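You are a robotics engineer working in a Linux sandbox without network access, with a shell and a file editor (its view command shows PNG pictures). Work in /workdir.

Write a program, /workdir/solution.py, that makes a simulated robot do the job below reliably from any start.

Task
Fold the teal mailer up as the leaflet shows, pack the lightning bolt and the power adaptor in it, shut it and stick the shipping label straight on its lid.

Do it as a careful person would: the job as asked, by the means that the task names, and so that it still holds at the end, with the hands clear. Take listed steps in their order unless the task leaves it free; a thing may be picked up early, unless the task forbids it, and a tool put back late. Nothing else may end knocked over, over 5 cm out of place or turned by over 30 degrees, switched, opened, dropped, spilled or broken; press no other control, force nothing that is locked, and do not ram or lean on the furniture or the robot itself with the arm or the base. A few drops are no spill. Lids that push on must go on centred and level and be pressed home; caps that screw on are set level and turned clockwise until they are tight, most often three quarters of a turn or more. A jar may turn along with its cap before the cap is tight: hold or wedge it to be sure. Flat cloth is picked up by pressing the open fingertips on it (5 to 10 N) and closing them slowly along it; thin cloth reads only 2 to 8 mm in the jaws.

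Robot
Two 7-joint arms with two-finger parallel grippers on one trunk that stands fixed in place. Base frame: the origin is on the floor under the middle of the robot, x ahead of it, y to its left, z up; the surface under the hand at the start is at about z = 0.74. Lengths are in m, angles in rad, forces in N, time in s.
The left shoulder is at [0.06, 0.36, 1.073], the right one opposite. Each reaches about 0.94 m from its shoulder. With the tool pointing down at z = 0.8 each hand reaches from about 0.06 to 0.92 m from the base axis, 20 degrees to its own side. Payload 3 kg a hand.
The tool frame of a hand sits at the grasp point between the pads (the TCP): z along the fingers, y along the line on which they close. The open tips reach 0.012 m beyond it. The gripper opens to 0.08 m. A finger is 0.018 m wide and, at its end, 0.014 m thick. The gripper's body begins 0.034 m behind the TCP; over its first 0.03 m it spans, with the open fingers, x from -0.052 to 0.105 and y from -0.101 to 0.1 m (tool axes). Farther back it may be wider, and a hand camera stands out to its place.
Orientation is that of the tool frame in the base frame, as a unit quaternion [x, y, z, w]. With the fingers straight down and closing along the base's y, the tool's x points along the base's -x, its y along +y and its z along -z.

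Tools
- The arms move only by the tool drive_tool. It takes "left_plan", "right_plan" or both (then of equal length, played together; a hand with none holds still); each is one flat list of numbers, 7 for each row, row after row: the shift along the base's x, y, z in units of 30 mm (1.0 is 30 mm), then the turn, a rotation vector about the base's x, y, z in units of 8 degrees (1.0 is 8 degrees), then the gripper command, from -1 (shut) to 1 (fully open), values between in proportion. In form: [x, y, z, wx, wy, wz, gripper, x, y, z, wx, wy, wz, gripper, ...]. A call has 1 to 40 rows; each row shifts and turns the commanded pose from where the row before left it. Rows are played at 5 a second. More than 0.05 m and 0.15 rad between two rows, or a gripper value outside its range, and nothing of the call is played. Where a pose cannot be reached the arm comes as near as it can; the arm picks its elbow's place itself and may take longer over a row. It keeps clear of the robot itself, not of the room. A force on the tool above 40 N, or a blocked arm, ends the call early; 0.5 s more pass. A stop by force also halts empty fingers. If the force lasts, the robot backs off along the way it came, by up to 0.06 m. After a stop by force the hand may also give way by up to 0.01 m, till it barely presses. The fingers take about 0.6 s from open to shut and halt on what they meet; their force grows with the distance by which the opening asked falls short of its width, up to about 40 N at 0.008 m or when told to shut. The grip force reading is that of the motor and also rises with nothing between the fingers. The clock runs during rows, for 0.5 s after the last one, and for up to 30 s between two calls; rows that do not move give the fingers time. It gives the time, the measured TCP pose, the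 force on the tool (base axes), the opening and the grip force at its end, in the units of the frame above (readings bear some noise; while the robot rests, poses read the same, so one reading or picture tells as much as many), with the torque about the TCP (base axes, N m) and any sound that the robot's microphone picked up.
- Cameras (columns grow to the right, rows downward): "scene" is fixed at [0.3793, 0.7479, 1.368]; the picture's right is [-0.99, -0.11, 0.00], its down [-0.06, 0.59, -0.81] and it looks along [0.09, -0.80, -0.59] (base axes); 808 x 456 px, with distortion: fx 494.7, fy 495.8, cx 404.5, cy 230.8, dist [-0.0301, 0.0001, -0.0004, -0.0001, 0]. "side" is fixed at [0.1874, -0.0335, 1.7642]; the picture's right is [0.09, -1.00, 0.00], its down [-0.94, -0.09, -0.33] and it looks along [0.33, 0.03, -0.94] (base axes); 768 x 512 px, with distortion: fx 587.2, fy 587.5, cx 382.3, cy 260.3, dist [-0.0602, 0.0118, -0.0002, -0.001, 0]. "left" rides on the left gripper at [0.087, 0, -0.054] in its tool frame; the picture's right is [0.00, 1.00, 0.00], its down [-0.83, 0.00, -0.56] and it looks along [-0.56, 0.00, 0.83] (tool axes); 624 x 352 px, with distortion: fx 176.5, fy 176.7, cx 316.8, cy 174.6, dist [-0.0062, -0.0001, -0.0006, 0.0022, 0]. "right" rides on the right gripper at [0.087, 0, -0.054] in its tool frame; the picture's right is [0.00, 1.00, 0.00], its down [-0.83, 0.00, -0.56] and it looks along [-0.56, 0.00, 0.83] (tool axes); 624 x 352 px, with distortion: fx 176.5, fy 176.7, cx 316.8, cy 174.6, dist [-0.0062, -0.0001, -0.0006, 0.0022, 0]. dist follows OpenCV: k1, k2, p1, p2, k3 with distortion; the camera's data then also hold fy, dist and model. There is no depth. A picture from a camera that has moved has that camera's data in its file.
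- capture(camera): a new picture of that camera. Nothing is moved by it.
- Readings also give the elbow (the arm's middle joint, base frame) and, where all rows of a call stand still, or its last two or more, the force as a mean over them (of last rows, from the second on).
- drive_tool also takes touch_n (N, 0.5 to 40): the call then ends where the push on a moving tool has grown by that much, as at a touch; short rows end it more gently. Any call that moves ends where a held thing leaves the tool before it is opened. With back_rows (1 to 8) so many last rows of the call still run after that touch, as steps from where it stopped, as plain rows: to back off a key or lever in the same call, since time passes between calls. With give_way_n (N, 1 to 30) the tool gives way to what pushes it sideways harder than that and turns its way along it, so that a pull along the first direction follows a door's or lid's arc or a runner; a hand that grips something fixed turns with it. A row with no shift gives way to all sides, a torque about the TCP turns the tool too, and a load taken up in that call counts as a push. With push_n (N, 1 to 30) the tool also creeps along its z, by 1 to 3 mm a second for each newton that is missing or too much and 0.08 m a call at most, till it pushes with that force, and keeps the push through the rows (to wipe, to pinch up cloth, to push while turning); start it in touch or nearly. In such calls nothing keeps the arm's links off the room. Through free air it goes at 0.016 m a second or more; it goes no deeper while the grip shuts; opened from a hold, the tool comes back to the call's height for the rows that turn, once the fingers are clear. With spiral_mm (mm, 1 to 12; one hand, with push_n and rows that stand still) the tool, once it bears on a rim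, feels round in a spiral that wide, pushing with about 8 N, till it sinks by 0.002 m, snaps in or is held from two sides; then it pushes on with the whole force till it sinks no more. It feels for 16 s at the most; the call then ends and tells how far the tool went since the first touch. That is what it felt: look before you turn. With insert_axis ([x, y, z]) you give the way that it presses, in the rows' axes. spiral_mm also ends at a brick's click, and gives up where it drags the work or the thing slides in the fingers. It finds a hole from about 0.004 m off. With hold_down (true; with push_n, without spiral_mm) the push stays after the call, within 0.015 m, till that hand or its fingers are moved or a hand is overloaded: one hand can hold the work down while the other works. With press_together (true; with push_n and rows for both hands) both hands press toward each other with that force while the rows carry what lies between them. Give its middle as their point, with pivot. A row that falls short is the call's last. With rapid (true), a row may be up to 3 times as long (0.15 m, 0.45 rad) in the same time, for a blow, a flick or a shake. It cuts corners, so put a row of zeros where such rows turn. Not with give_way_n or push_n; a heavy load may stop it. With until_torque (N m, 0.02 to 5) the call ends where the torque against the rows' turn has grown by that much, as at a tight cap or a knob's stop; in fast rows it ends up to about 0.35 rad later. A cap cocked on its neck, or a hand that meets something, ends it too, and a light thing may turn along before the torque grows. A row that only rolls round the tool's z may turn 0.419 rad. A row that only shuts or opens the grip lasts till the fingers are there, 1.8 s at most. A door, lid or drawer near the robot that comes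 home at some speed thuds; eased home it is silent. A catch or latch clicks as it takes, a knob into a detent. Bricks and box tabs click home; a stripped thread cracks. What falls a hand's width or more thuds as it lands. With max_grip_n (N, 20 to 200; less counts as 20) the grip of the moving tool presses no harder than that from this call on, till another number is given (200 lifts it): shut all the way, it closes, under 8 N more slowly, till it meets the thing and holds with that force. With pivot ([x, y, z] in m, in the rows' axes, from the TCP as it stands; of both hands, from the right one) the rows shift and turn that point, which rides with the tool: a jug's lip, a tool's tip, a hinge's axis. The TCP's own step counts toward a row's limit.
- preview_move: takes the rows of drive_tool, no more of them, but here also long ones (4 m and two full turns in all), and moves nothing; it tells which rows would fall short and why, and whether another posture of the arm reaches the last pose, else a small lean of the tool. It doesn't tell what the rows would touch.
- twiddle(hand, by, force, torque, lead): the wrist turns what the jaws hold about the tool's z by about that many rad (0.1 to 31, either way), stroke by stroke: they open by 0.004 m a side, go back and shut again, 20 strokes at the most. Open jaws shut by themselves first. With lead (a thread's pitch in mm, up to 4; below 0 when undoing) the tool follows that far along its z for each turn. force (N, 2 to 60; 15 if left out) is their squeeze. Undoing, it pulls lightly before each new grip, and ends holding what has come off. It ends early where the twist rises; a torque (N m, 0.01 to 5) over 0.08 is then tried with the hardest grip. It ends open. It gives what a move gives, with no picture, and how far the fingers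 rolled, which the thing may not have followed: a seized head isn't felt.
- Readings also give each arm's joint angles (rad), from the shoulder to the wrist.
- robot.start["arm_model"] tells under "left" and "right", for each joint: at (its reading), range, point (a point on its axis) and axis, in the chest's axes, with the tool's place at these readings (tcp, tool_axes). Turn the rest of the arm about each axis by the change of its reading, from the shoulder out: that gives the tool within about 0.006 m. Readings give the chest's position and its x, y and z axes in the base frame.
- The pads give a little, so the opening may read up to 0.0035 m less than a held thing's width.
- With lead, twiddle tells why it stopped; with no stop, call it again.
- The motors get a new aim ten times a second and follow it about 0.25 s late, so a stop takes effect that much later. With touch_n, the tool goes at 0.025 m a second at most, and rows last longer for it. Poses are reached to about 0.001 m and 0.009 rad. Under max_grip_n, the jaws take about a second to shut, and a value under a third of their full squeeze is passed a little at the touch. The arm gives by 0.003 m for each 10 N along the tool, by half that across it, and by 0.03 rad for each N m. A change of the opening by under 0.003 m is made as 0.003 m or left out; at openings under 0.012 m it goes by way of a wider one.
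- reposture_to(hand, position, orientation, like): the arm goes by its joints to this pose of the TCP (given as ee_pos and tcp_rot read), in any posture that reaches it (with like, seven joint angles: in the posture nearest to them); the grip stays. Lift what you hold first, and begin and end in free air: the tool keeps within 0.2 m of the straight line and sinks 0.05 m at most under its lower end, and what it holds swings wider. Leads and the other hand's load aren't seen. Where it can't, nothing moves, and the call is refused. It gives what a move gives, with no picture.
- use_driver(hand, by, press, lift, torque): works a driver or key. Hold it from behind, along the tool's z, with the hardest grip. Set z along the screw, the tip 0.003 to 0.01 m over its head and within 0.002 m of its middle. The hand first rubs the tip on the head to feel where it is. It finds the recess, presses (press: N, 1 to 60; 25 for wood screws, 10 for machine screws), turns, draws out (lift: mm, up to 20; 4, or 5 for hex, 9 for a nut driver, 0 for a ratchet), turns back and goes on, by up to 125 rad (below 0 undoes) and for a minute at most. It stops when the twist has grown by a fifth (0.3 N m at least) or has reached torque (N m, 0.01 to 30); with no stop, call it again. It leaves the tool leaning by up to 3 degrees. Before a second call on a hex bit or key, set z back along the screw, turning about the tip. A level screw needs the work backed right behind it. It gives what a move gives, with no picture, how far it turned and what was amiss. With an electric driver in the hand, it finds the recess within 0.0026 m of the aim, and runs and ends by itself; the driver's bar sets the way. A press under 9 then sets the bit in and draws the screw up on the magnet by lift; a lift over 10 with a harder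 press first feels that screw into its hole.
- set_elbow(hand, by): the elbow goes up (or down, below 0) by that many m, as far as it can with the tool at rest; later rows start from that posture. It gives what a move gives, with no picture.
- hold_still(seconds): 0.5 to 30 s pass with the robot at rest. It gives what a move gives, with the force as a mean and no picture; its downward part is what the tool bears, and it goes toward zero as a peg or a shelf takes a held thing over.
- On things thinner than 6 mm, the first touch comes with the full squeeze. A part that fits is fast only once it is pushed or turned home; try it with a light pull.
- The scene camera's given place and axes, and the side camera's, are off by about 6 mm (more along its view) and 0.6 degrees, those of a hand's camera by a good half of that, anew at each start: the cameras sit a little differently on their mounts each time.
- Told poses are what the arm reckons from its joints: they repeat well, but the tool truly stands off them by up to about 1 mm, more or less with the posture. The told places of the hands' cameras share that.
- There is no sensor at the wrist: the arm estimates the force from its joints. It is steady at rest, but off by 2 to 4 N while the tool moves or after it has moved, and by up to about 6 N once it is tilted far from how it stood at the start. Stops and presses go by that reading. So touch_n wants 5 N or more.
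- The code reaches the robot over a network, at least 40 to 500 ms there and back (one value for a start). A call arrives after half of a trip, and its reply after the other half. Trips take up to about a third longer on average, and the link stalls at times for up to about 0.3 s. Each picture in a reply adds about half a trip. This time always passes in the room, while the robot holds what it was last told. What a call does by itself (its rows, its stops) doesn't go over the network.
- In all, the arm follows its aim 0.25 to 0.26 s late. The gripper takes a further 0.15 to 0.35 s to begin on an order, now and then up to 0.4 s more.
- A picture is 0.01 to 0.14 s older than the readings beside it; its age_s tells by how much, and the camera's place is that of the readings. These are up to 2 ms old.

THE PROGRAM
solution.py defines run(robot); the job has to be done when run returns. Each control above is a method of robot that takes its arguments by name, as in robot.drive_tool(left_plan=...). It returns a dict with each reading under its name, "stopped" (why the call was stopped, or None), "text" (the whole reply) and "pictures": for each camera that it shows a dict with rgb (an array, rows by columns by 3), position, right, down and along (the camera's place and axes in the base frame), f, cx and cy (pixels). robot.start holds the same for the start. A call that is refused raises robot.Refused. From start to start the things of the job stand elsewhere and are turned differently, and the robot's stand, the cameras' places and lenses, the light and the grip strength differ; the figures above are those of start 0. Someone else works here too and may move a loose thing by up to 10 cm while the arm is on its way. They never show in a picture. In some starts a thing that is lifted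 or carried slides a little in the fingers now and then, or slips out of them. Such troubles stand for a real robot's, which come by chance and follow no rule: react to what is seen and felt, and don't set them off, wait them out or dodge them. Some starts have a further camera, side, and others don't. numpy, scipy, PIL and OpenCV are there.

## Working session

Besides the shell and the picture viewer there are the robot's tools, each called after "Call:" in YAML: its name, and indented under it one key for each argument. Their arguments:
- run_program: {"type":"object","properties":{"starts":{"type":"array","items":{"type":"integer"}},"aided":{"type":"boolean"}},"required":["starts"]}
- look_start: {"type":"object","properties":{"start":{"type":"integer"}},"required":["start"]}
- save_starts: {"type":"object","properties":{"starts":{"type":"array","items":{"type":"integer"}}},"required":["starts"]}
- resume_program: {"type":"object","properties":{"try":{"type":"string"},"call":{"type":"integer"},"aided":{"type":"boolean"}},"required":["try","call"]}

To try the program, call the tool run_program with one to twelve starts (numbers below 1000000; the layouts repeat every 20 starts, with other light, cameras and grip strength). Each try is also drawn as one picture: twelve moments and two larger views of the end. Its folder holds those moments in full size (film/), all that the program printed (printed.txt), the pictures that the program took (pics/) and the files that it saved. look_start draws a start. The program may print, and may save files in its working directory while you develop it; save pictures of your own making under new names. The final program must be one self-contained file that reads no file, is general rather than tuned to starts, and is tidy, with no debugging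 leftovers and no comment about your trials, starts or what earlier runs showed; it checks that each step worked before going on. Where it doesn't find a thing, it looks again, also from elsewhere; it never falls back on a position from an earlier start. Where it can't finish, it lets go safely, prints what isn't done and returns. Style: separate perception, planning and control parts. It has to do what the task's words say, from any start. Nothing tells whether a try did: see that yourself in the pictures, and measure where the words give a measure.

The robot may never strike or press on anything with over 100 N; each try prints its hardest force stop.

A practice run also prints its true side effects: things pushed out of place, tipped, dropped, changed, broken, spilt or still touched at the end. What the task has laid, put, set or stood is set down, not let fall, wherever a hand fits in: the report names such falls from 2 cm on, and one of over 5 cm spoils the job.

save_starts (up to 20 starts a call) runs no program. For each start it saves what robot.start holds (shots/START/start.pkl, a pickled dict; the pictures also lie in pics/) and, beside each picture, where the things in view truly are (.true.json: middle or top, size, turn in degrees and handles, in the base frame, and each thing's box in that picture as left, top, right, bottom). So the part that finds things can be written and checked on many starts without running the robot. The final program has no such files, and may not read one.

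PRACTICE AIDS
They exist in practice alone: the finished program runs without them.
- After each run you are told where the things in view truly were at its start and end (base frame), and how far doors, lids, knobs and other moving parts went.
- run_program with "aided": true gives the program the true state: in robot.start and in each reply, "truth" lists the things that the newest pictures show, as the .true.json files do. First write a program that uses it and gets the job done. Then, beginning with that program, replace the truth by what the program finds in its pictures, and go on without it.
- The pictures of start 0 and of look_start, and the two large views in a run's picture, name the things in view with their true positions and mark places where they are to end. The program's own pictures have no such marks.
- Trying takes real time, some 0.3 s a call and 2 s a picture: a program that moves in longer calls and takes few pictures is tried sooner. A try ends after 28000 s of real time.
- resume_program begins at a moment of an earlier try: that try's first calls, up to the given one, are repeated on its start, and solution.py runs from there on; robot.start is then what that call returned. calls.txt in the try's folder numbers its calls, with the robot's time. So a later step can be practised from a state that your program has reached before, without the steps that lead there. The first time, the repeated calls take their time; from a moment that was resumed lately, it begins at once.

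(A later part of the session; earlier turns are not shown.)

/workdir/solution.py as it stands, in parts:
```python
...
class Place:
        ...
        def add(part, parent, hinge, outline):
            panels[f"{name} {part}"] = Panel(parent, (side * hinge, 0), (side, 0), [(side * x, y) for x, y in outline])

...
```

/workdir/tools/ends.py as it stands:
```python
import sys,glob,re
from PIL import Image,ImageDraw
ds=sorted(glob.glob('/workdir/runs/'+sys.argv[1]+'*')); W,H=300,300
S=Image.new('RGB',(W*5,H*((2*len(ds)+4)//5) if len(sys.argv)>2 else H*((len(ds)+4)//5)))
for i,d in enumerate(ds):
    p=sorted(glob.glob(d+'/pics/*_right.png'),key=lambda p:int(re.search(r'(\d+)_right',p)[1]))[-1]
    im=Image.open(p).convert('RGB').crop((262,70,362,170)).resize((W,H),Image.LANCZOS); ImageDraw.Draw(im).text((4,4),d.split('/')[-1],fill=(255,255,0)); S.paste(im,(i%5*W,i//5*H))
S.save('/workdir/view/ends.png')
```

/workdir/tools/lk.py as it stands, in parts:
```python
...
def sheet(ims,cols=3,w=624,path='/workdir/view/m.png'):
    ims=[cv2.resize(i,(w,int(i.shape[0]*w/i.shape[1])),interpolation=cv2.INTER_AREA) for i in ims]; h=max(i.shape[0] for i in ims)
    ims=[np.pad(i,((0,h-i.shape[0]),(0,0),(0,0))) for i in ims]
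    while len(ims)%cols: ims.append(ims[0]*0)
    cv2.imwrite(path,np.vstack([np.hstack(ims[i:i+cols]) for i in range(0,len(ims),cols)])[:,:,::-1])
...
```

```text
truly, at the start (base frame, m): teal mailer middle [0.344, -0.038, 0.741], turned -87.0 degrees; lightning bolt middle [0.399, 0.246, 0.748], turned 169.0 degrees; teal mailer inside top [0.348, -0.038, 0.743], turned -87.0 degrees; power adaptor middle [0.559, 0.179, 0.751], turned -84.0 degrees; shipping label middle [0.541, -0.337, 0.815], turned -114.0 degrees; label feeder middle [0.576, -0.353, 0.777], turned -114.0 degrees; teal mailer right lid wing middle [0.524, -0.135, 0.741], turned to 0.0 degrees (shut 90.0, open 0.0); teal mailer right back ear middle [0.436, -0.149, 0.741], turned to 0.0 degrees (shut 90.0, open 0.0); teal mailer right inner wall middle [0.354, -0.232, 0.741], turned to 0.0 degrees (shut 90.0, open 0.0); teal mailer right wall top middle [0.352, -0.198, 0.741], turned to 0.0 degrees (shut 90.0, open 0.0); pink neon reel middle [0.825, 0.28, 0.758], turned 12.0 degrees; teal mailer right outer wall middle [0.35, -0.163, 0.741], turned to -0.0 degrees (shut 90.0, open 0.0); teal mailer lid middle [0.518, -0.029, 0.741], turned to -0.0 degrees (shut 90.0, open 0.0); teal mailer back wall middle [0.432, -0.034, 0.741], turned to -0.0 degrees (shut 90.0, open 0.0); teal mailer tuck flap middle [0.601, -0.025, 0.741], turned to -0.0 degrees (shut 90.0, open 0.0); teal mailer left lid wing middle [0.513, 0.076, 0.741], turned to 0.0 degrees (shut 90.0, open 0.0)
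truly, at the end (base frame, m): teal mailer middle [0.47, 0.001, 0.741], turned -91.0 degrees; lightning bolt middle [0.47, 0.023, 0.751], turned 133.0 degrees; teal mailer inside top [0.474, 0.001, 0.743], turned -91.0 degrees; power adaptor middle [0.46, -0.037, 0.754], turned -2.0 degrees; shipping label middle [0.471, -0.019, 0.804], turned -91.0 degrees; teal mailer left wall top middle [0.472, 0.091, 0.805], turned to 87.1 degrees (shut 90.0, open 0.0); teal mailer right wall top middle [0.468, -0.089, 0.805], turned to 89.8 degrees (shut 90.0, open 0.0); teal mailer left lid wing middle [0.473, 0.082, 0.779], turned to 93.1 degrees (shut 90.0, open 0.0); teal mailer right lid wing middle [0.469, -0.079, 0.779], turned to 94.0 degrees (shut 90.0, open 0.0); teal mailer right outer wall middle [0.468, -0.093, 0.773], turned to 89.6 degrees (shut 90.0, open 0.0); teal mailer left outer wall middle [0.472, 0.095, 0.773], turned to 89.6 degrees (shut 90.0, open 0.0); teal mailer left inner wall middle [0.472, 0.087, 0.774], turned to 92.2 degrees (shut 90.0, open 0.0); teal mailer right inner wall middle [0.468, -0.085, 0.774], turned to 89.6 degrees (shut 90.0, open 0.0); teal mailer left front ear middle [0.44, 0.092, 0.772], turned to 89.5 degrees (shut 90.0, open 0.0); teal mailer right back ear middle [0.499, -0.09, 0.771], turned to 89.5 degrees (shut 90.0, open 0.0); teal mailer right front ear middle [0.436, -0.088, 0.772], turned to 89.5 degrees (shut 90.0, open 0.0)
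truly, parts that move: teal mailer right lid wing turns from 90 (shut) to 0 (open) degrees: 0 at the start, -0.4 to 163 on the way, 94 at the end; teal mailer right back ear turns from 90 (shut) to 0 (open) degrees: 0 at the start, -16 to 151.1 on the way, 89.5 at the end; teal mailer right inner wall turns from 90 (shut) to 0 (open) degrees: 0 at the start, -0.6 to 97.6 on the way, 89.6 at the end; teal mailer right wall top turns from 90 (shut) to 0 (open) degrees: 0 at the start, -0.8 to 99.2 on the way, 89.8 at the end; teal mailer right outer wall turns from 90 (shut) to 0 (open) degrees: -0 at the start, -3.1 to 90.4 on the way, 89.6 at the end; teal mailer lid turns from 90 (shut) to 0 (open) degrees: -0 at the start, -0.1 to 91.5 on the way, 91.5 at the end; teal mailer back wall turns from 90 (shut) to 0 (open) degrees: -0 at the start, -0.3 to 143.6 on the way, 90.9 at the end; teal mailer tuck flap turns from 90 (shut) to 0 (open) degrees: -0 at the start, -0 to 122.1 on the way, 88.1 at the end
The mailer is folded, packed, shut and labelled.

start 615: the program ran to its end; ended at 884 s after 469 calls; force stops 0; side effects: none; picture: runs/114_start615/film.png
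truly, at the start (base frame, m): teal mailer middle [0.54, 0.118, 0.741], turned -104.0 degrees; lightning bolt middle [0.76, 0.286, 0.748], turned 38.0 degrees; teal mailer inside top [0.544, 0.117, 0.743], turned -104.0 degrees; power adaptor middle [0.825, 0.162, 0.751], turned 57.0 degrees; shipping label middle [0.676, -0.284, 0.815], turned -84.0 degrees; teal mailer right inner wall middle [0.492, -0.07, 0.741], turned to 0.0 degrees (shut 90.0, open 0.0); teal mailer left front ear middle [0.485, 0.251, 0.741], turned to -0.0 degrees (shut 90.0, open 0.0); teal mailer right wall top middle [0.501, -0.036, 0.741], turned to 0.0 degrees (shut 90.0, open 0.0); teal mailer right outer wall middle [0.509, -0.003, 0.741], turned to -0.0 degrees (shut 90.0, open 0.0); teal mailer right back ear middle [0.596, -0.014, 0.741], turned to 0.0 degrees (shut 90.0, open 0.0); teal mailer left outer wall middle [0.571, 0.24, 0.741], turned to -0.0 degrees (shut 90.0, open 0.0); teal mailer left wall top middle [0.58, 0.273, 0.741], turned to 0.0 degrees (shut 90.0, open 0.0); teal mailer left inner wall middle [0.588, 0.306, 0.741], turned to 0.0 degrees (shut 90.0, open 0.0); teal mailer front wall middle [0.455, 0.14, 0.741], turned to 0.0 degrees (shut 90.0, open 0.0); teal mailer right front ear middle [0.428, 0.028, 0.741], turned to -0.0 degrees (shut 90.0, open 0.0); teal mailer right lid wing middle [0.683, -0.027, 0.741], turned to 0.0 degrees (shut 90.0, open 0.0)
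truly, at the end (base frame, m): teal mailer middle [0.486, 0.009, 0.741], turned -88.0 degrees; lightning bolt middle [0.484, 0.032, 0.751], turned 135.0 degrees; teal mailer inside top [0.49, 0.009, 0.743], turned -88.0 degrees; power adaptor middle [0.483, -0.03, 0.754], turned -178.0 degrees; shipping label middle [0.49, -0.013, 0.804], turned -88.0 degrees; teal mailer left wall top middle [0.484, 0.099, 0.805], turned to 88.5 degrees (shut 90.0, open 0.0); teal mailer right wall top middle [0.489, -0.081, 0.805], turned to 89.0 degrees (shut 90.0, open 0.0); teal mailer right lid wing middle [0.49, -0.073, 0.779], turned to 89.6 degrees (shut 90.0, open 0.0); teal mailer left lid wing middle [0.485, 0.089, 0.779], turned to 95.8 degrees (shut 90.0, open 0.0); teal mailer left outer wall middle [0.484, 0.103, 0.773], turned to 89.6 degrees (shut 90.0, open 0.0); teal mailer right outer wall middle [0.489, -0.084, 0.773], turned to 89.6 degrees (shut 90.0, open 0.0); teal mailer left inner wall middle [0.484, 0.095, 0.774], turned to 90.9 degrees (shut 90.0, open 0.0); teal mailer right inner wall middle [0.489, -0.077, 0.774], turned to 90.4 degrees (shut 90.0, open 0.0); teal mailer left back ear middle [0.515, 0.1, 0.771], turned to 89.5 degrees (shut 90.0, open 0.0); teal mailer right front ear middle [0.458, -0.082, 0.772], turned to 89.5 degrees (shut 90.0, open 0.0); teal mailer left front ear middle [0.452, 0.098, 0.772], turned to 89.5 degrees (shut 90.0, open 0.0)
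truly, parts that move: teal mailer right inner wall turns from 90 (shut) to 0 (open) degrees: 0 at the start, -0.3 to 110.1 on the way, 90.4 at the end; teal mailer left front ear turns from 90 (shut) to 0 (open) degrees: -0 at the start, -16.6 to 147.1 on the way, 89.5 at the end; teal mailer right wall top turns from 90 (shut) to 0 (open) degrees: 0 at the start, -0.6 to 95.9 on the way, 89 at the end; teal mailer right outer wall turns from 90 (shut) to 0 (open) degrees: -0 at the start, -2.6 to 90.4 on the way, 89.6 at the end; teal mailer right back ear turns from 90 (shut) to 0 (open) degrees: 0 at the start, -15.2 to 151.9 on the way, 89.5 at the end; teal mailer left outer wall turns from 90 (shut) to 0 (open) degrees: -0 at the start, -0 to 90.4 on the way, 89.6 at the end; teal mailer left wall top turns from 90 (shut) to 0 (open) degrees: 0 at the start, -0.3 to 90.5 on the way, 88.5 at the end; teal mailer left inner wall turns from 90 (shut) to 0 (open) degrees: 0 at the start, 0 to 121.4 on the way, 90.9 at the end
The mailer is folded, packed, shut and labelled.

start 616: the program ran to its end; ended at 979 s after 472 calls; force stops 0; side effects: none; picture: runs/114_start616/film.png
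truly, at the start (base frame, m): teal mailer middle [0.423, 0.002, 0.741], turned -82.0 degrees; lightning bolt middle [0.537, 0.267, 0.748], turned -145.0 degrees; teal mailer inside top [0.427, 0.002, 0.743], turned -82.0 degrees; power adaptor middle [0.549, 0.404, 0.751], turned 160.0 degrees; shipping label middle [0.602, -0.355, 0.815], turned -65.0 degrees; label feeder middle [0.637, -0.339, 0.777], turned -65.0 degrees; teal mailer right inner wall middle [0.45, -0.191, 0.741], turned to 0.0 degrees (shut 90.0, open 0.0); teal mailer right back ear middle [0.525, -0.1, 0.741], turned to 0.0 degrees (shut 90.0, open 0.0); teal mailer right wall top middle [0.445, -0.157, 0.741], turned to 0.0 degrees (shut 90.0, open 0.0); teal mailer right lid wing middle [0.611, -0.079, 0.741], turned to 0.0 degrees (shut 90.0, open 0.0); teal mailer left inner wall middle [0.397, 0.194, 0.741], turned to 0.0 degrees (shut 90.0, open 0.0); teal mailer right outer wall middle [0.44, -0.122, 0.741], turned to -0.0 degrees (shut 90.0, open 0.0); teal mailer left back ear middle [0.493, 0.127, 0.741], turned to 0.0 degrees (shut 90.0, open 0.0); teal mailer left wall top middle [0.401, 0.16, 0.741], turned to 0.0 degrees (shut 90.0, open 0.0); teal mailer left lid wing middle [0.582, 0.13, 0.741], turned to 0.0 degrees (shut 90.0, open 0.0); teal mailer left outer wall middle [0.406, 0.126, 0.741], turned to -0.0 degrees (shut 90.0, open 0.0)
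truly, at the end (base frame, m): teal mailer middle [0.479, 0.001, 0.741], turned -91.0 degrees; lightning bolt middle [0.476, 0.024, 0.751], turned -46.0 degrees; teal mailer inside top [0.483, 0.001, 0.743], turned -91.0 degrees; power adaptor middle [0.473, -0.036, 0.754], turned 179.0 degrees; shipping label middle [0.48, -0.019, 0.806], turned -92.0 degrees; teal mailer right wall top middle [0.477, -0.089, 0.805], turned to 90.1 degrees (shut 90.0, open 0.0); teal mailer left wall top middle [0.482, 0.091, 0.805], turned to 88.1 degrees (shut 90.0, open 0.0); teal mailer right lid wing middle [0.478, -0.079, 0.781], turned to 95.2 degrees (shut 90.0, open 0.0); teal mailer left lid wing middle [0.482, 0.082, 0.781], turned to 93.3 degrees (shut 90.0, open 0.0); teal mailer right outer wall middle [0.477, -0.093, 0.773], turned to 89.6 degrees (shut 90.0, open 0.0); teal mailer left outer wall middle [0.482, 0.094, 0.773], turned to 89.6 degrees (shut 90.0, open 0.0); teal mailer right inner wall middle [0.477, -0.085, 0.774], turned to 89.2 degrees (shut 90.0, open 0.0); teal mailer left inner wall middle [0.481, 0.087, 0.774], turned to 91.2 degrees (shut 90.0, open 0.0); teal mailer right back ear middle [0.508, -0.09, 0.771], turned to 89.5 degrees (shut 90.0, open 0.0); teal mailer left front ear middle [0.45, 0.092, 0.772], turned to 89.5 degrees (shut 90.0, open 0.0); teal mailer left back ear middle [0.513, 0.09, 0.771], turned to 89.5 degrees (shut 90.0, open 0.0)
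truly, parts that move: teal mailer right inner wall turns from 90 (shut) to 0 (open) degrees: 0 at the start, 0 to 95.5 on the way, 89.2 at the end; teal mailer right back ear turns from 90 (shut) to 0 (open) degrees: 0 at the start, -14.9 to 151.2 on the way, 89.5 at the end; teal mailer right wall top turns from 90 (shut) to 0 (open) degrees: 0 at the start, 0 to 99.1 on the way, 90.1 at the end; teal mailer right lid wing turns from 90 (shut) to 0 (open) degrees: 0 at the start, 0 to 164.3 on the way, 95.2 at the end; teal mailer left inner wall turns from 90 (shut) to 0 (open) degrees: 0 at the start, 0 to 122.5 on the way, 91.2 at the end; teal mailer right outer wall turns from 90 (shut) to 0 (open) degrees: -0 at the start, -1.9 to 90.4 on the way, 89.6 at the end; teal mailer left back ear turns from 90 (shut) to 0 (open) degrees: 0 at the start, -14.9 to 152 on the way, 89.5 at the end; teal mailer left wall top turns from 90 (shut) to 0 (open) degrees: 0 at the start, -0.3 to 90 on the way, 88.1 at the end
The mailer is folded, packed, shut and labelled.

start 618: the program ran to its end; ended at 923 s after 480 calls; force stops 2, the hardest at 40 N; side effects: none; picture: runs/114_start618/film.png
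truly, at the start (base frame, m): teal mailer middle [0.549, -0.008, 0.741], turned -61.0 degrees; lightning bolt middle [0.799, 0.331, 0.748], turned -48.0 degrees; teal mailer inside top [0.553, -0.006, 0.743], turned -61.0 degrees; power adaptor middle [0.525, 0.327, 0.751], turned -128.0 degrees; shipping label middle [0.655, -0.294, 0.815], turned -76.0 degrees; label feeder middle [0.692, -0.285, 0.777], turned -76.0 degrees; teal mailer right inner wall middle [0.643, -0.177, 0.741], turned to 0.0 degrees (shut 90.0, open 0.0); teal mailer right wall top middle [0.627, -0.147, 0.741], turned to 0.0 degrees (shut 90.0, open 0.0); teal mailer right outer wall middle [0.61, -0.117, 0.741], turned to -0.0 degrees (shut 90.0, open 0.0); teal mailer right back ear middle [0.681, -0.066, 0.741], turned to 0.0 degrees (shut 90.0, open 0.0); teal mailer right front ear middle [0.529, -0.15, 0.741], turned to -0.0 degrees (shut 90.0, open 0.0); teal mailer right lid wing middle [0.753, -0.015, 0.741], turned to 0.0 degrees (shut 90.0, open 0.0); teal mailer back wall middle [0.626, 0.035, 0.741], turned to -0.0 degrees (shut 90.0, open 0.0); teal mailer left lid wing middle [0.651, 0.169, 0.741], turned to 0.0 degrees (shut 90.0, open 0.0); teal mailer left back ear middle [0.569, 0.135, 0.741], turned to 0.0 degrees (shut 90.0, open 0.0); teal mailer front wall middle [0.472, -0.05, 0.741], turned to 0.0 degrees (shut 90.0, open 0.0)
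truly, at the end (base frame, m): teal mailer middle [0.466, 0.004, 0.741], turned -90.0 degrees; lightning bolt middle [0.468, 0.03, 0.751], turned -45.0 degrees; teal mailer inside top [0.47, 0.004, 0.743], turned -90.0 degrees; power adaptor middle [0.457, -0.034, 0.754], turned 0.0 degrees; shipping label middle [0.466, -0.017, 0.804], turned -90.0 degrees; teal mailer right wall top middle [0.466, -0.086, 0.805], turned to 89.2 degrees (shut 90.0, open 0.0); teal mailer left wall top middle [0.466, 0.094, 0.805], turned to 87.9 degrees (shut 90.0, open 0.0); teal mailer right lid wing middle [0.467, -0.077, 0.779], turned to 92.6 degrees (shut 90.0, open 0.0); teal mailer left lid wing middle [0.467, 0.085, 0.779], turned to 93.5 degrees (shut 90.0, open 0.0); teal mailer right outer wall middle [0.466, -0.089, 0.773], turned to 89.6 degrees (shut 90.0, open 0.0); teal mailer left outer wall middle [0.466, 0.098, 0.773], turned to 89.6 degrees (shut 90.0, open 0.0); teal mailer right inner wall middle [0.466, -0.082, 0.774], turned to 90.2 degrees (shut 90.0, open 0.0); teal mailer left inner wall middle [0.466, 0.091, 0.774], turned to 91.5 degrees (shut 90.0, open 0.0); teal mailer right front ear middle [0.434, -0.086, 0.772], turned to 89.5 degrees (shut 90.0, open 0.0); teal mailer left front ear middle [0.434, 0.094, 0.772], turned to 89.5 degrees (shut 90.0, open 0.0); teal mailer right back ear middle [0.497, -0.086, 0.771], turned to 89.5 degrees (shut 90.0, open 0.0)
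truly, parts that move: teal mailer right inner wall turns from 90 (shut) to 0 (open) degrees: 0 at the start, -0.4 to 108.9 on the way, 90.2 at the end; teal mailer right wall top turns from 90 (shut) to 0 (open) degrees: 0 at the start, -0.7 to 98 on the way, 89.2 at the end; teal mailer right outer wall turns from 90 (shut) to 0 (open) degrees: -0 at the start, -2.9 to 90.4 on the way, 89.6 at the end; teal mailer right back ear turns from 90 (shut) to 0 (open) degrees: 0 at the start, -15 to 152.9 on the way, 89.5 at the end; teal mailer right front ear turns from 90 (shut) to 0 (open) degrees: -0 at the start, -14.7 to 144.3 on the way, 89.5 at the end; teal mailer right lid wing turns from 90 (shut) to 0 (open) degrees: 0 at the start, -0.6 to 159.9 on the way, 92.6 at the end; teal mailer back wall turns from 90 (shut) to 0 (open) degrees: -0 at the start, -0.3 to 143.3 on the way, 90.9 at the end; teal mailer left lid wing turns from 90 (shut) to 0 (open) degrees: 0 at the start, -36.5 to 161.9 on the way, 93.5 at the end
The mailer is folded, packed, shut and labelled.

start 619: the program ran to its end; ended at 915 s after 472 calls; force stops 0; side effects: none; picture: runs/114_start619/film.png
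truly, at the start (base frame, m): teal mailer middle [0.592, -0.034, 0.741], turned 7.0 degrees; lightning bolt middle [0.719, 0.385, 0.748], turned 137.0 degrees; teal mailer inside top [0.591, -0.03, 0.743], turned 7.0 degrees; power adaptor middle [0.45, 0.338, 0.751], turned -143.0 degrees; shipping label middle [0.608, -0.345, 0.815], turned -90.0 degrees; teal mailer front wall middle [0.603, -0.121, 0.741], turned to 0.0 degrees (shut 90.0, open 0.0); label feeder middle [0.646, -0.345, 0.777], turned -90.0 degrees; teal mailer right front ear middle [0.717, -0.105, 0.741], turned to -0.0 degrees (shut 90.0, open 0.0); teal mailer left front ear middle [0.489, -0.135, 0.741], turned to -0.0 degrees (shut 90.0, open 0.0); teal mailer tuck flap middle [0.558, 0.221, 0.741], turned to -0.0 degrees (shut 90.0, open 0.0); teal mailer right outer wall middle [0.716, -0.018, 0.741], turned to -0.0 degrees (shut 90.0, open 0.0); teal mailer left outer wall middle [0.468, -0.05, 0.741], turned to -0.0 degrees (shut 90.0, open 0.0); teal mailer lid middle [0.569, 0.139, 0.741], turned to -0.0 degrees (shut 90.0, open 0.0); teal mailer right wall top middle [0.75, -0.013, 0.741], turned to 0.0 degrees (shut 90.0, open 0.0); teal mailer left lid wing middle [0.465, 0.126, 0.741], turned to 0.0 degrees (shut 90.0, open 0.0); teal mailer left wall top middle [0.434, -0.055, 0.741], turned to 0.0 degrees (shut 90.0, open 0.0)
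truly, at the end (base frame, m): teal mailer middle [0.47, 0.004, 0.741], turned -91.0 degrees; lightning bolt middle [0.47, 0.027, 0.751], turned 134.0 degrees; teal mailer inside top [0.474, 0.004, 0.743], turned -91.0 degrees; shipping label middle [0.471, -0.014, 0.804], turned -91.0 degrees; teal mailer left wall top middle [0.471, 0.095, 0.805], turned to 87.1 degrees (shut 90.0, open 0.0); teal mailer right wall top middle [0.468, -0.086, 0.805], turned to 89.2 degrees (shut 90.0, open 0.0); teal mailer left lid wing middle [0.472, 0.085, 0.779], turned to 93.8 degrees (shut 90.0, open 0.0); teal mailer right lid wing middle [0.47, -0.077, 0.779], turned to 90.9 degrees (shut 90.0, open 0.0); teal mailer left outer wall middle [0.471, 0.098, 0.773], turned to 89.6 degrees (shut 90.0, open 0.0); teal mailer right outer wall middle [0.468, -0.089, 0.773], turned to 89.6 degrees (shut 90.0, open 0.0); teal mailer left inner wall middle [0.471, 0.091, 0.774], turned to 92.2 degrees (shut 90.0, open 0.0); teal mailer right inner wall middle [0.468, -0.082, 0.774], turned to 90.2 degrees (shut 90.0, open 0.0); teal mailer left front ear middle [0.439, 0.095, 0.772], turned to 89.5 degrees (shut 90.0, open 0.0); teal mailer left back ear middle [0.502, 0.094, 0.771], turned to 89.5 degrees (shut 90.0, open 0.0); teal mailer right front ear middle [0.436, -0.085, 0.772], turned to 89.5 degrees (shut 90.0, open 0.0); teal mailer right back ear middle [0.499, -0.086, 0.771], turned to 89.5 degrees (shut 90.0, open 0.0)
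truly, parts that move: teal mailer front wall turns from 90 (shut) to 0 (open) degrees: 0 at the start, 0 to 144.1 on the way, 89.4 at the end; teal mailer right front ear turns from 90 (shut) to 0 (open) degrees: -0 at the start, -16.6 to 145.5 on the way, 89.5 at the end; teal mailer left front ear turns from 90 (shut) to 0 (open) degrees: -0 at the start, -16.6 to 145 on the way, 89.5 at the end; teal mailer tuck flap turns from 90 (shut) to 0 (open) degrees: -0 at the start, -0 to 119.9 on the way, 88.1 at the end; teal mailer right outer wall turns from 90 (shut) to 0 (open) degrees: -0 at the start, -2.4 to 90.4 on the way, 89.6 at the end; teal mailer left outer wall turns from 90 (shut) to 0 (open) degrees: -0 at the start, -0.1 to 90.5 on the way, 89.6 at the end; teal mailer lid turns from 90 (shut) to 0 (open) degrees: -0 at the start, -0.3 to 91.5 on the way, 91.5 at the end; teal mailer right wall top turns from 90 (shut) to 0 (open) degrees: 0 at the start, -0.4 to 98.7 on the way, 89.2 at the end
The mailer is folded, packed, shut and labelled.
```

```bash
cd /workdir && python3 tools/ends.py 114; for s in 601 619; do ls runs/114_start$s/pics/*.png | sed 's/.*\///' | tail -32 | tr '\n' ' '; echo; ls runs/114_start$s/film; done; cat tools/sheet.py
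```

```text
400_right.png 401_left.png 404_right.png 405_left.png 408_right.png 409_left.png 425_right.png 426_left.png 429_right.png 430_left.png 434_right.png 435_left.png 443_right.png 444_left.png 447_right.png 448_left.png 453_right.png 454_left.png 466_right.png 467_left.png 471_right.png 474_right.png 480_right.png 483_left.png 494_right.png 495_left.png 497_right.png 498_left.png 527_right.png 528_left.png 531_right.png 532_left.png 
00_0s.png
01_44s.png
02_69s.png
03_105s.png
04_159s.png
05_225s.png
06_284s.png
07_401s.png
08_554s.png
09_724s.png
10_806s.png
11_928s.png
392_right.png 393_left.png 396_right.png 397_left.png 401_right.png 402_left.png 417_right.png 418_left.png 422_right.png 423_left.png 427_right.png 428_left.png 435_right.png 436_left.png 440_right.png 441_left.png 446_right.png 447_left.png 458_right.png 459_left.png 463_right.png 466_right.png 472_right.png 474_left.png 486_right.png 487_left.png 489_right.png 490_left.png 519_right.png 520_left.png 523_right.png 524_left.png 
00_0s.png
01_43s.png
02_66s.png
03_102s.png
04_162s.png
05_214s.png
06_300s.png
07_373s.png
08_524s.png
09_728s.png
10_809s.png
11_915s.png
import sys,json
from PIL import Image,ImageDraw
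run=sys.argv[1]; names=sys.argv[2:]; cols=3; w,h=468,264
W=Image.new('RGB',(cols*w,-(-len(names)//cols)*h))
for i,n in enumerate(names):
    p=f'/workdir/runs/{run}/pics/{n}'; m=Image.open(p+'.png').convert('RGB').resize((w,h)); d=json.load(open(p+'.json'))
    ImageDraw.Draw(m).text((3,3),n+' '+str([round(x*1000) for x in d['position']]),fill=(255,255,0)); W.paste(m,(i%cols*w,i//cols*h))
W.save('/workdir/view/sheet.png')
```

View /workdir/view/ends.png

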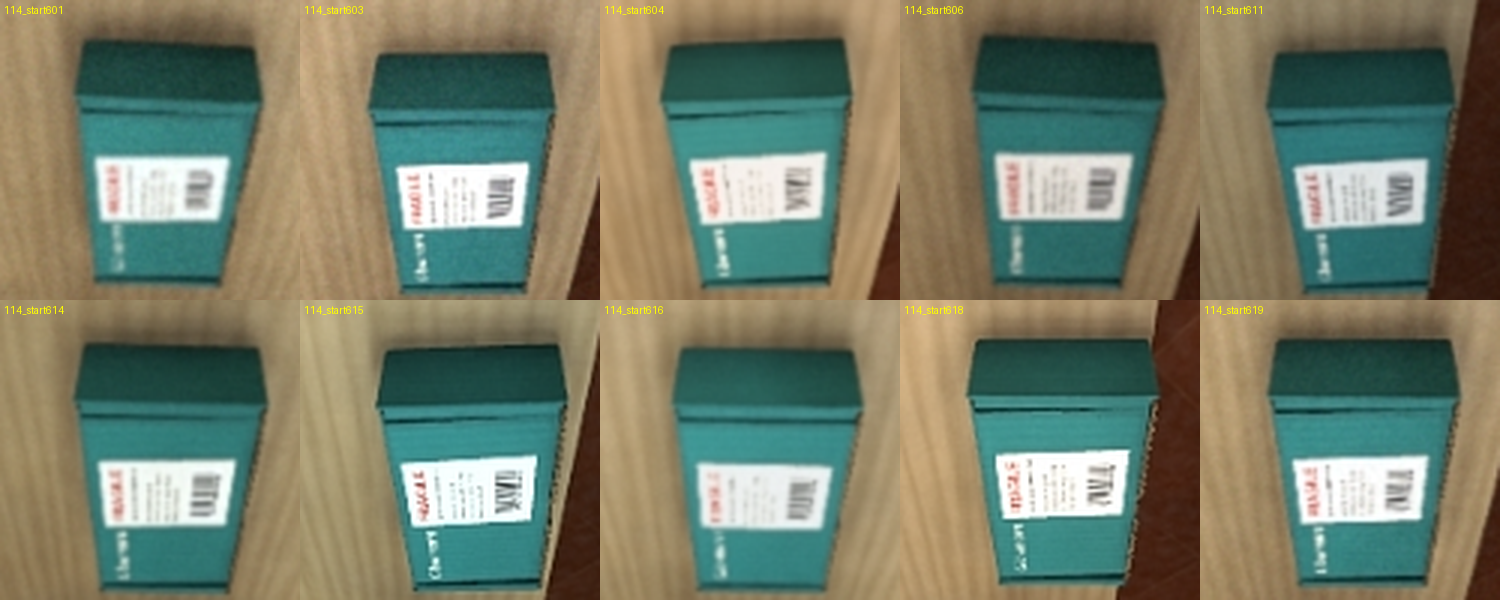

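```bash
cd /workdir && python3 - <<'P'
from PIL import Image,ImageDraw
L=[('114_start601',n) for n in '400_right 401_left 425_right 426_left'.split()]+[('114_start619',n) for n in '392_right 393_left 417_right 418_left'.split()]
W=Image.new('RGB',(4*400,2*300))
for i,(r,n) in enumerate(L):
    m=Image.open(f'runs/{r}/pics/{n}.png').convert('RGB').crop((190,30,440,218)).resize((400,300),Image.LANCZOS)
    ImageDraw.Draw(m).text((3,3),r+' '+n,fill=(255,255,0)); W.paste(m,(i%4*400,i//4*300))
W.save('view/sheet.png')
P
```

```text
(no output)
```

View /workdir/view/sheet.png

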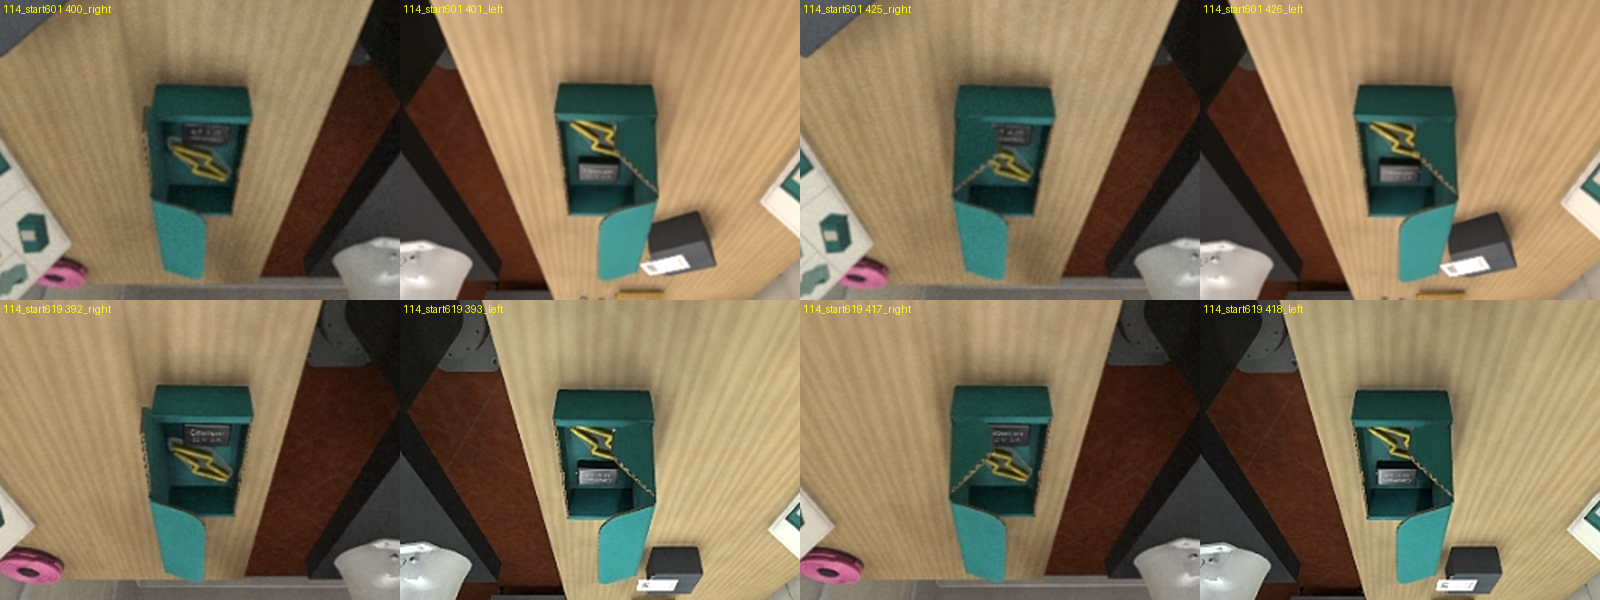

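```bash
cd /workdir && cmp solution.py runs/114_start619/solution.py && cmp solution.py runs/113_start600/solution.py && echo same-as-tested; grep -n -i -E "open\(|pickle|truth|imread|imwrite|\.save|np\.load|dbg|debug|TODO|trial|start [0-9]|earlier run|sleep" solution.py; echo ---; grep -n "print(" solution.py; echo ---; python3 -m pyflakes solution.py 2>&1 | head; awk 'length>120' solution.py | wc -l
python3 - <<'P'
import ast,re
s=open('solution.py').read(); t=ast.parse(s)
names=set()
for n in ast.walk(t):
    if isinstance(n,(ast.FunctionDef,ast.ClassDef)): names.add(n.name)
for n in t.body:
    if isinstance(n,ast.Assign):
        for x in ast.walk(n.targets[0]):
            if isinstance(x,ast.Name): names.add(x.id)
print('unused:',[n for n in names if len(re.findall(r'\b'+n+r'\b',s))<2])
P
echo ---; grep -n "#" solution.py | cut -c1-170 | head -120; tail -90 solution.py
```

```text
same-as-tested
428:                    trial = {**state, name: state.get(name, 0.0) + way * spread}
429:                    score = overlap(shape, trial, views)
431:                        best, state = score, trial
---
608:def footprint(item, place, margin=0.0):
671:    gaps = [gap(footprint(item, place), zones) for place in places]
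675:                yield place, np.vstack([footprint(item, place, margin), grid(*finger_room(item, place), 5.0)])
1294:        return [item for item in ITEMS if gap(footprint(item, self.places[item.name]), zones) < 4]
1918:            print(f"Trouble in {name}: {trouble}")
1940:        print("Not done: " + "; ".join(step.name for step in steps) + ".")
1942:        print("The mailer is folded, packed, shut and labelled.")
---
python3.13: No module named pyflakes
39
unused: []
---
14:# ======================================================================================
15:# Geometry. Lengths are in mm and angles in degrees; only the Arms class speaks metres.
16:# ======================================================================================
18:TIP = 12.2          # fingertips, beyond the TCP
19:HALF_FINGER = 8.7   # half a finger's width
20:FINGER = 14.0       # a finger's thickness at its end
24:MIDDLE_HEADING = {"left": 125.0, "right": -125.0}   # the middle of each wrist's roll
138:# ======================================================================================
139:# The mailer. Its frame: the middle of its floor, y toward the lid, z up from the table.
140:# ======================================================================================
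145:HALF_DEPTH = 56.3     # front and back creases
148:WALL = 63.1           # every wall's height, crease to crease
150:LID_END = 229.1       # the crease between lid and tuck flap
203:# The other things. An item is gripped at `heading`, and goes to `spot` in the box, turned by `turn`.
209:LABEL_SPOT = (20.0, 1.0)   # its middle on the shut mailer, as the leaflet shows
211:FEEDER = [(-60, 60, -20.5, 97.5), (-30, 30, -45, 0)]   # its body and the label's free end, in the label's frame
215:# ======================================================================================
216:# Perception: models of the things are fitted to the outlines in the hands' pictures.
217:# A thing's state is a dict of x, y, z, yaw, pitch and roll, and for the mailer its creases.
218:# ======================================================================================
220:WOOD = np.array([170.0, 140.0, 102.0])   # every picture is balanced so that the table has this colour
221:ON_TABLE = {"x": 30.0, "y": 30.0, "yaw": 10.0}   # how far a thing on the table may be off a guess
228:# For each colour, the test that its pixels pass and a level that falls at its edges.
300:# When the whole table is searched, the goods may be partly behind the mailer.
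326:            if colour == "grey":   # teal and wood blend to thin lines of it
542:# ======================================================================================
543:# Planning: the poses of each step, in the frame of the thing that is worked on.
544:# A frame's side names the hand on its +x side.
545:# ======================================================================================
547:CARRY = 260.0     # how high the sheet's floor hangs while its back crease is begun
548:SLOPE = -16.0     # how that floor slopes
549:HANGING = 34.0    # the front crease's angle under the sheet's weight
550:HELD = 85.0       # the front wall's angle in the hand that holds the box by it
551:STANDING = 89.0   # the back wall's angle once the sides hold it
552:PLAY = 12.0       # how much wider than an item the jaws come down on it
553:LANE = 265.0      # how far beside the box's middle a hand gets past the open lid
554:OVER_LID = 270.0  # how high it gets over it
555:NAIL = np.array([-HALF_FINGER, 0, TIP])   # the edge of the shut fingertips, away from the camera
557:# Rectangles (x0, x1, y0, y1) that the card and the hands need, lower than the goods are tall or than the feeder is.
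567:UPRIGHT = [(-97, 97, -58, 58), (-137, 137, 50, 62)]     # the open box and its lid
568:HAND_BODY = [(-35, 45, -101, 101), (0, 125, -30, 30)]   # from above, with x toward its camera
593:# ---- room to work
678:# ---- the front and back walls
748:# ---- the ears and the side walls
809:# ---- the goods
836:# ---- the lid
885:# ---- the label
910:# ---- the arms' postures
912:ELBOW_OUT = np.array([-1.3, 1.35, 1.9, 2.4, -1.0, 1.3, -0.5])    # leaves room between the arms
914:ELBOW_WIDE = np.array([-0.9, 1.0, 2.0, 2.8, -1.7, 1.5, 0.5])     # lets the tool lean toward the trunk, close to it
991:# ======================================================================================
992:# Control: the arms
993:# ======================================================================================
1170:# ======================================================================================
1171:# Control: the job
1172:# ======================================================================================
1174:# A step is tried until `done` holds. `expect` gives the creases that it should leave.
1177:SEEN = 0.55       # the least support for a fit to be trusted
1178:GLIMPSED = 0.35   # the same where the thing is partly hidden
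1179:LOOSE = 12.0      # the least angle of the front wall at which a finger gets under it
1191:        self.mailer = {"z": TABLE}   # its state, as last seen
1192:        self.places = {}             # the goods and the label
1194:        self.locked = set()          # the sides whose tabs have clicked home
1209:    # ---- looking
1287:    # ---- making room
1327:    # ---- the front and back walls
1487:        # The hand gets low before it meets the tuck flap, whose end would otherwise catch under the wrist.
1499:    # ---- the sides
1598:    # ---- packing
1696:                goal = Place(spot.origin - (*np.clip(slid[:2], -12, 12), 0), spot.yaw)   # farther, the hand would meet the lid
1706:    # ---- shutting
1748:        arms.swing_elbow(hand, ELBOW_OUT)   # or the wrist may flip over on the way out
1797:    # ---- labelling
1875:    # ---- the whole
        self.labelled = True
        arms.go(hand, *ways.leaving[:-1], 30.0, ways.leaving[-1], step=2, loose=True)
        arms.let_up(helper, 12)
        arms.go(helper, label_dab(spot, 0, 45, 60), label_dab(spot, -100, 60, 160))
        arms.go(hand, spot.pose((170, -40, 150), heading, (0, -15)))

    def smooth_label(self):
        """Presses the label on all over."""
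        arms, hand, spot = self.arms, HAND[self.near_side()], self.label_spot()
        spot = self.see_label(spot, ON_TABLE)
        if spot is None:
            raise Trouble("the label is not seen on the lid")
        spot = spot.mirrored(SIDE[hand])
        arms.go_both({HAND[-spot.side]: [watch(-spot.side, spot.origin, 305)], hand: [spot.pose((0, 34, 60), 0)]})
        for y in (32, 11, -11, -32):
            for x in (-16, 16):
                arms.go(hand, spot.pose((x, y, 8), 0), 3.0, spot.pose((x, y, 1), 0))
                arms.press(hand, 8, 6)
                arms.let_up(hand, 12)
        self.stand_back()
        self.smoothed = self.see_label(self.label_spot(), ON_TABLE) is not None

    # ---- the whole

    def steps(self):
        def reached(**least):
            return lambda: all(self.crease(name.replace("_", " ")) >= angle for name, angle in least.items())

        def side(number, *sites):
            name = HAND[number]
            return Step(f"rolling the {name} side", lambda: self.make_side(number, *(getattr(self.sites, site) for site in sites)),
                        {**rolled(name), "front": 88.0, "back": 88.0},
                        lambda: number in self.locked and self.crease(name + " outer") > 75)

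        def packing(item):
            return Step(f"packing the {item.name}", lambda: self.pack(item), {}, lambda: item in self.packed)

        def wing(number):
            name = HAND[number] + " wing"
            return Step(f"creasing the {name}", lambda: self.crease_wing(number), {name: 54.0}, lambda: self.crease(name) > 40)

        return [
            Step("finding the things", self.survey, None, lambda: self.sites),
            Step("making room", self.clear_site, {}, lambda: not self.in_the_way()),
            Step("sliding the sheet clear", self.slide_sheet, {},
                 lambda: np.linalg.norm(self.sheet_site().origin - self.box.origin) < 15),
            Step("raising the front wall", self.raise_front, {"front": 60.0}, reached(front=45)),
            Step("raising the back wall", self.begin_back, {"back": 57.0, "front": 60.0}, reached(back=45)),
            Step("standing the walls up", self.overfold_walls, {"front": 82.0, "back": 79.0}, reached(front=75, back=73)),
            side(-1, "left", "left"), side(1, "right", "home"), packing(BOLT), packing(ADAPTOR),
            Step("creasing the tuck flap", self.crease_tuck, {"tuck": 67.0}, reached(tuck=55)),
            wing(-1), wing(1),
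            Step("squaring the wings", self.overfold_wings, {"left wing": 92.0, "right wing": 92.0},
                 reached(left_wing=80, right_wing=80)),
            Step("shutting the lid", self.shut_lid, {"lid": 90.0, "tuck": 89.0}, reached(lid=78)),
            Step("laying the label on", self.stick_label, {}, lambda: self.labelled),
            Step("pressing the label on", self.smooth_label, {}, lambda: self.smoothed),
        ]

    def guarded(self, name, act):
        """Tells whether an action ran through. If it did not, the hands let go."""
        try:
            act()
            return True
        except self.troubles as trouble:
            print(f"Trouble in {name}: {trouble}")
            self.arms.withdraw()
            return False

    def perform(self, step):
        """Tries a step until it is seen to be done, and tells whether it is."""
        for self.attempt in range(ATTEMPTS):
            if step.done():
                return True
            self.guarded(step.name, step.act)
            if step.expect is not None and not any(self.guarded("looking", lambda: self.look(step.expect)) for _ in range(2)):
                return False
        return step.done()


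def run(robot):
    job = Job(robot)
    steps = job.steps()
    while steps and job.perform(steps[0]):
        steps.pop(0)
    if steps:
        job.guarded("standing clear", job.overview)
        print("Not done: " + "; ".join(step.name for step in steps) + ".")
    else:
        print("The mailer is folded, packed, shut and labelled.")
```

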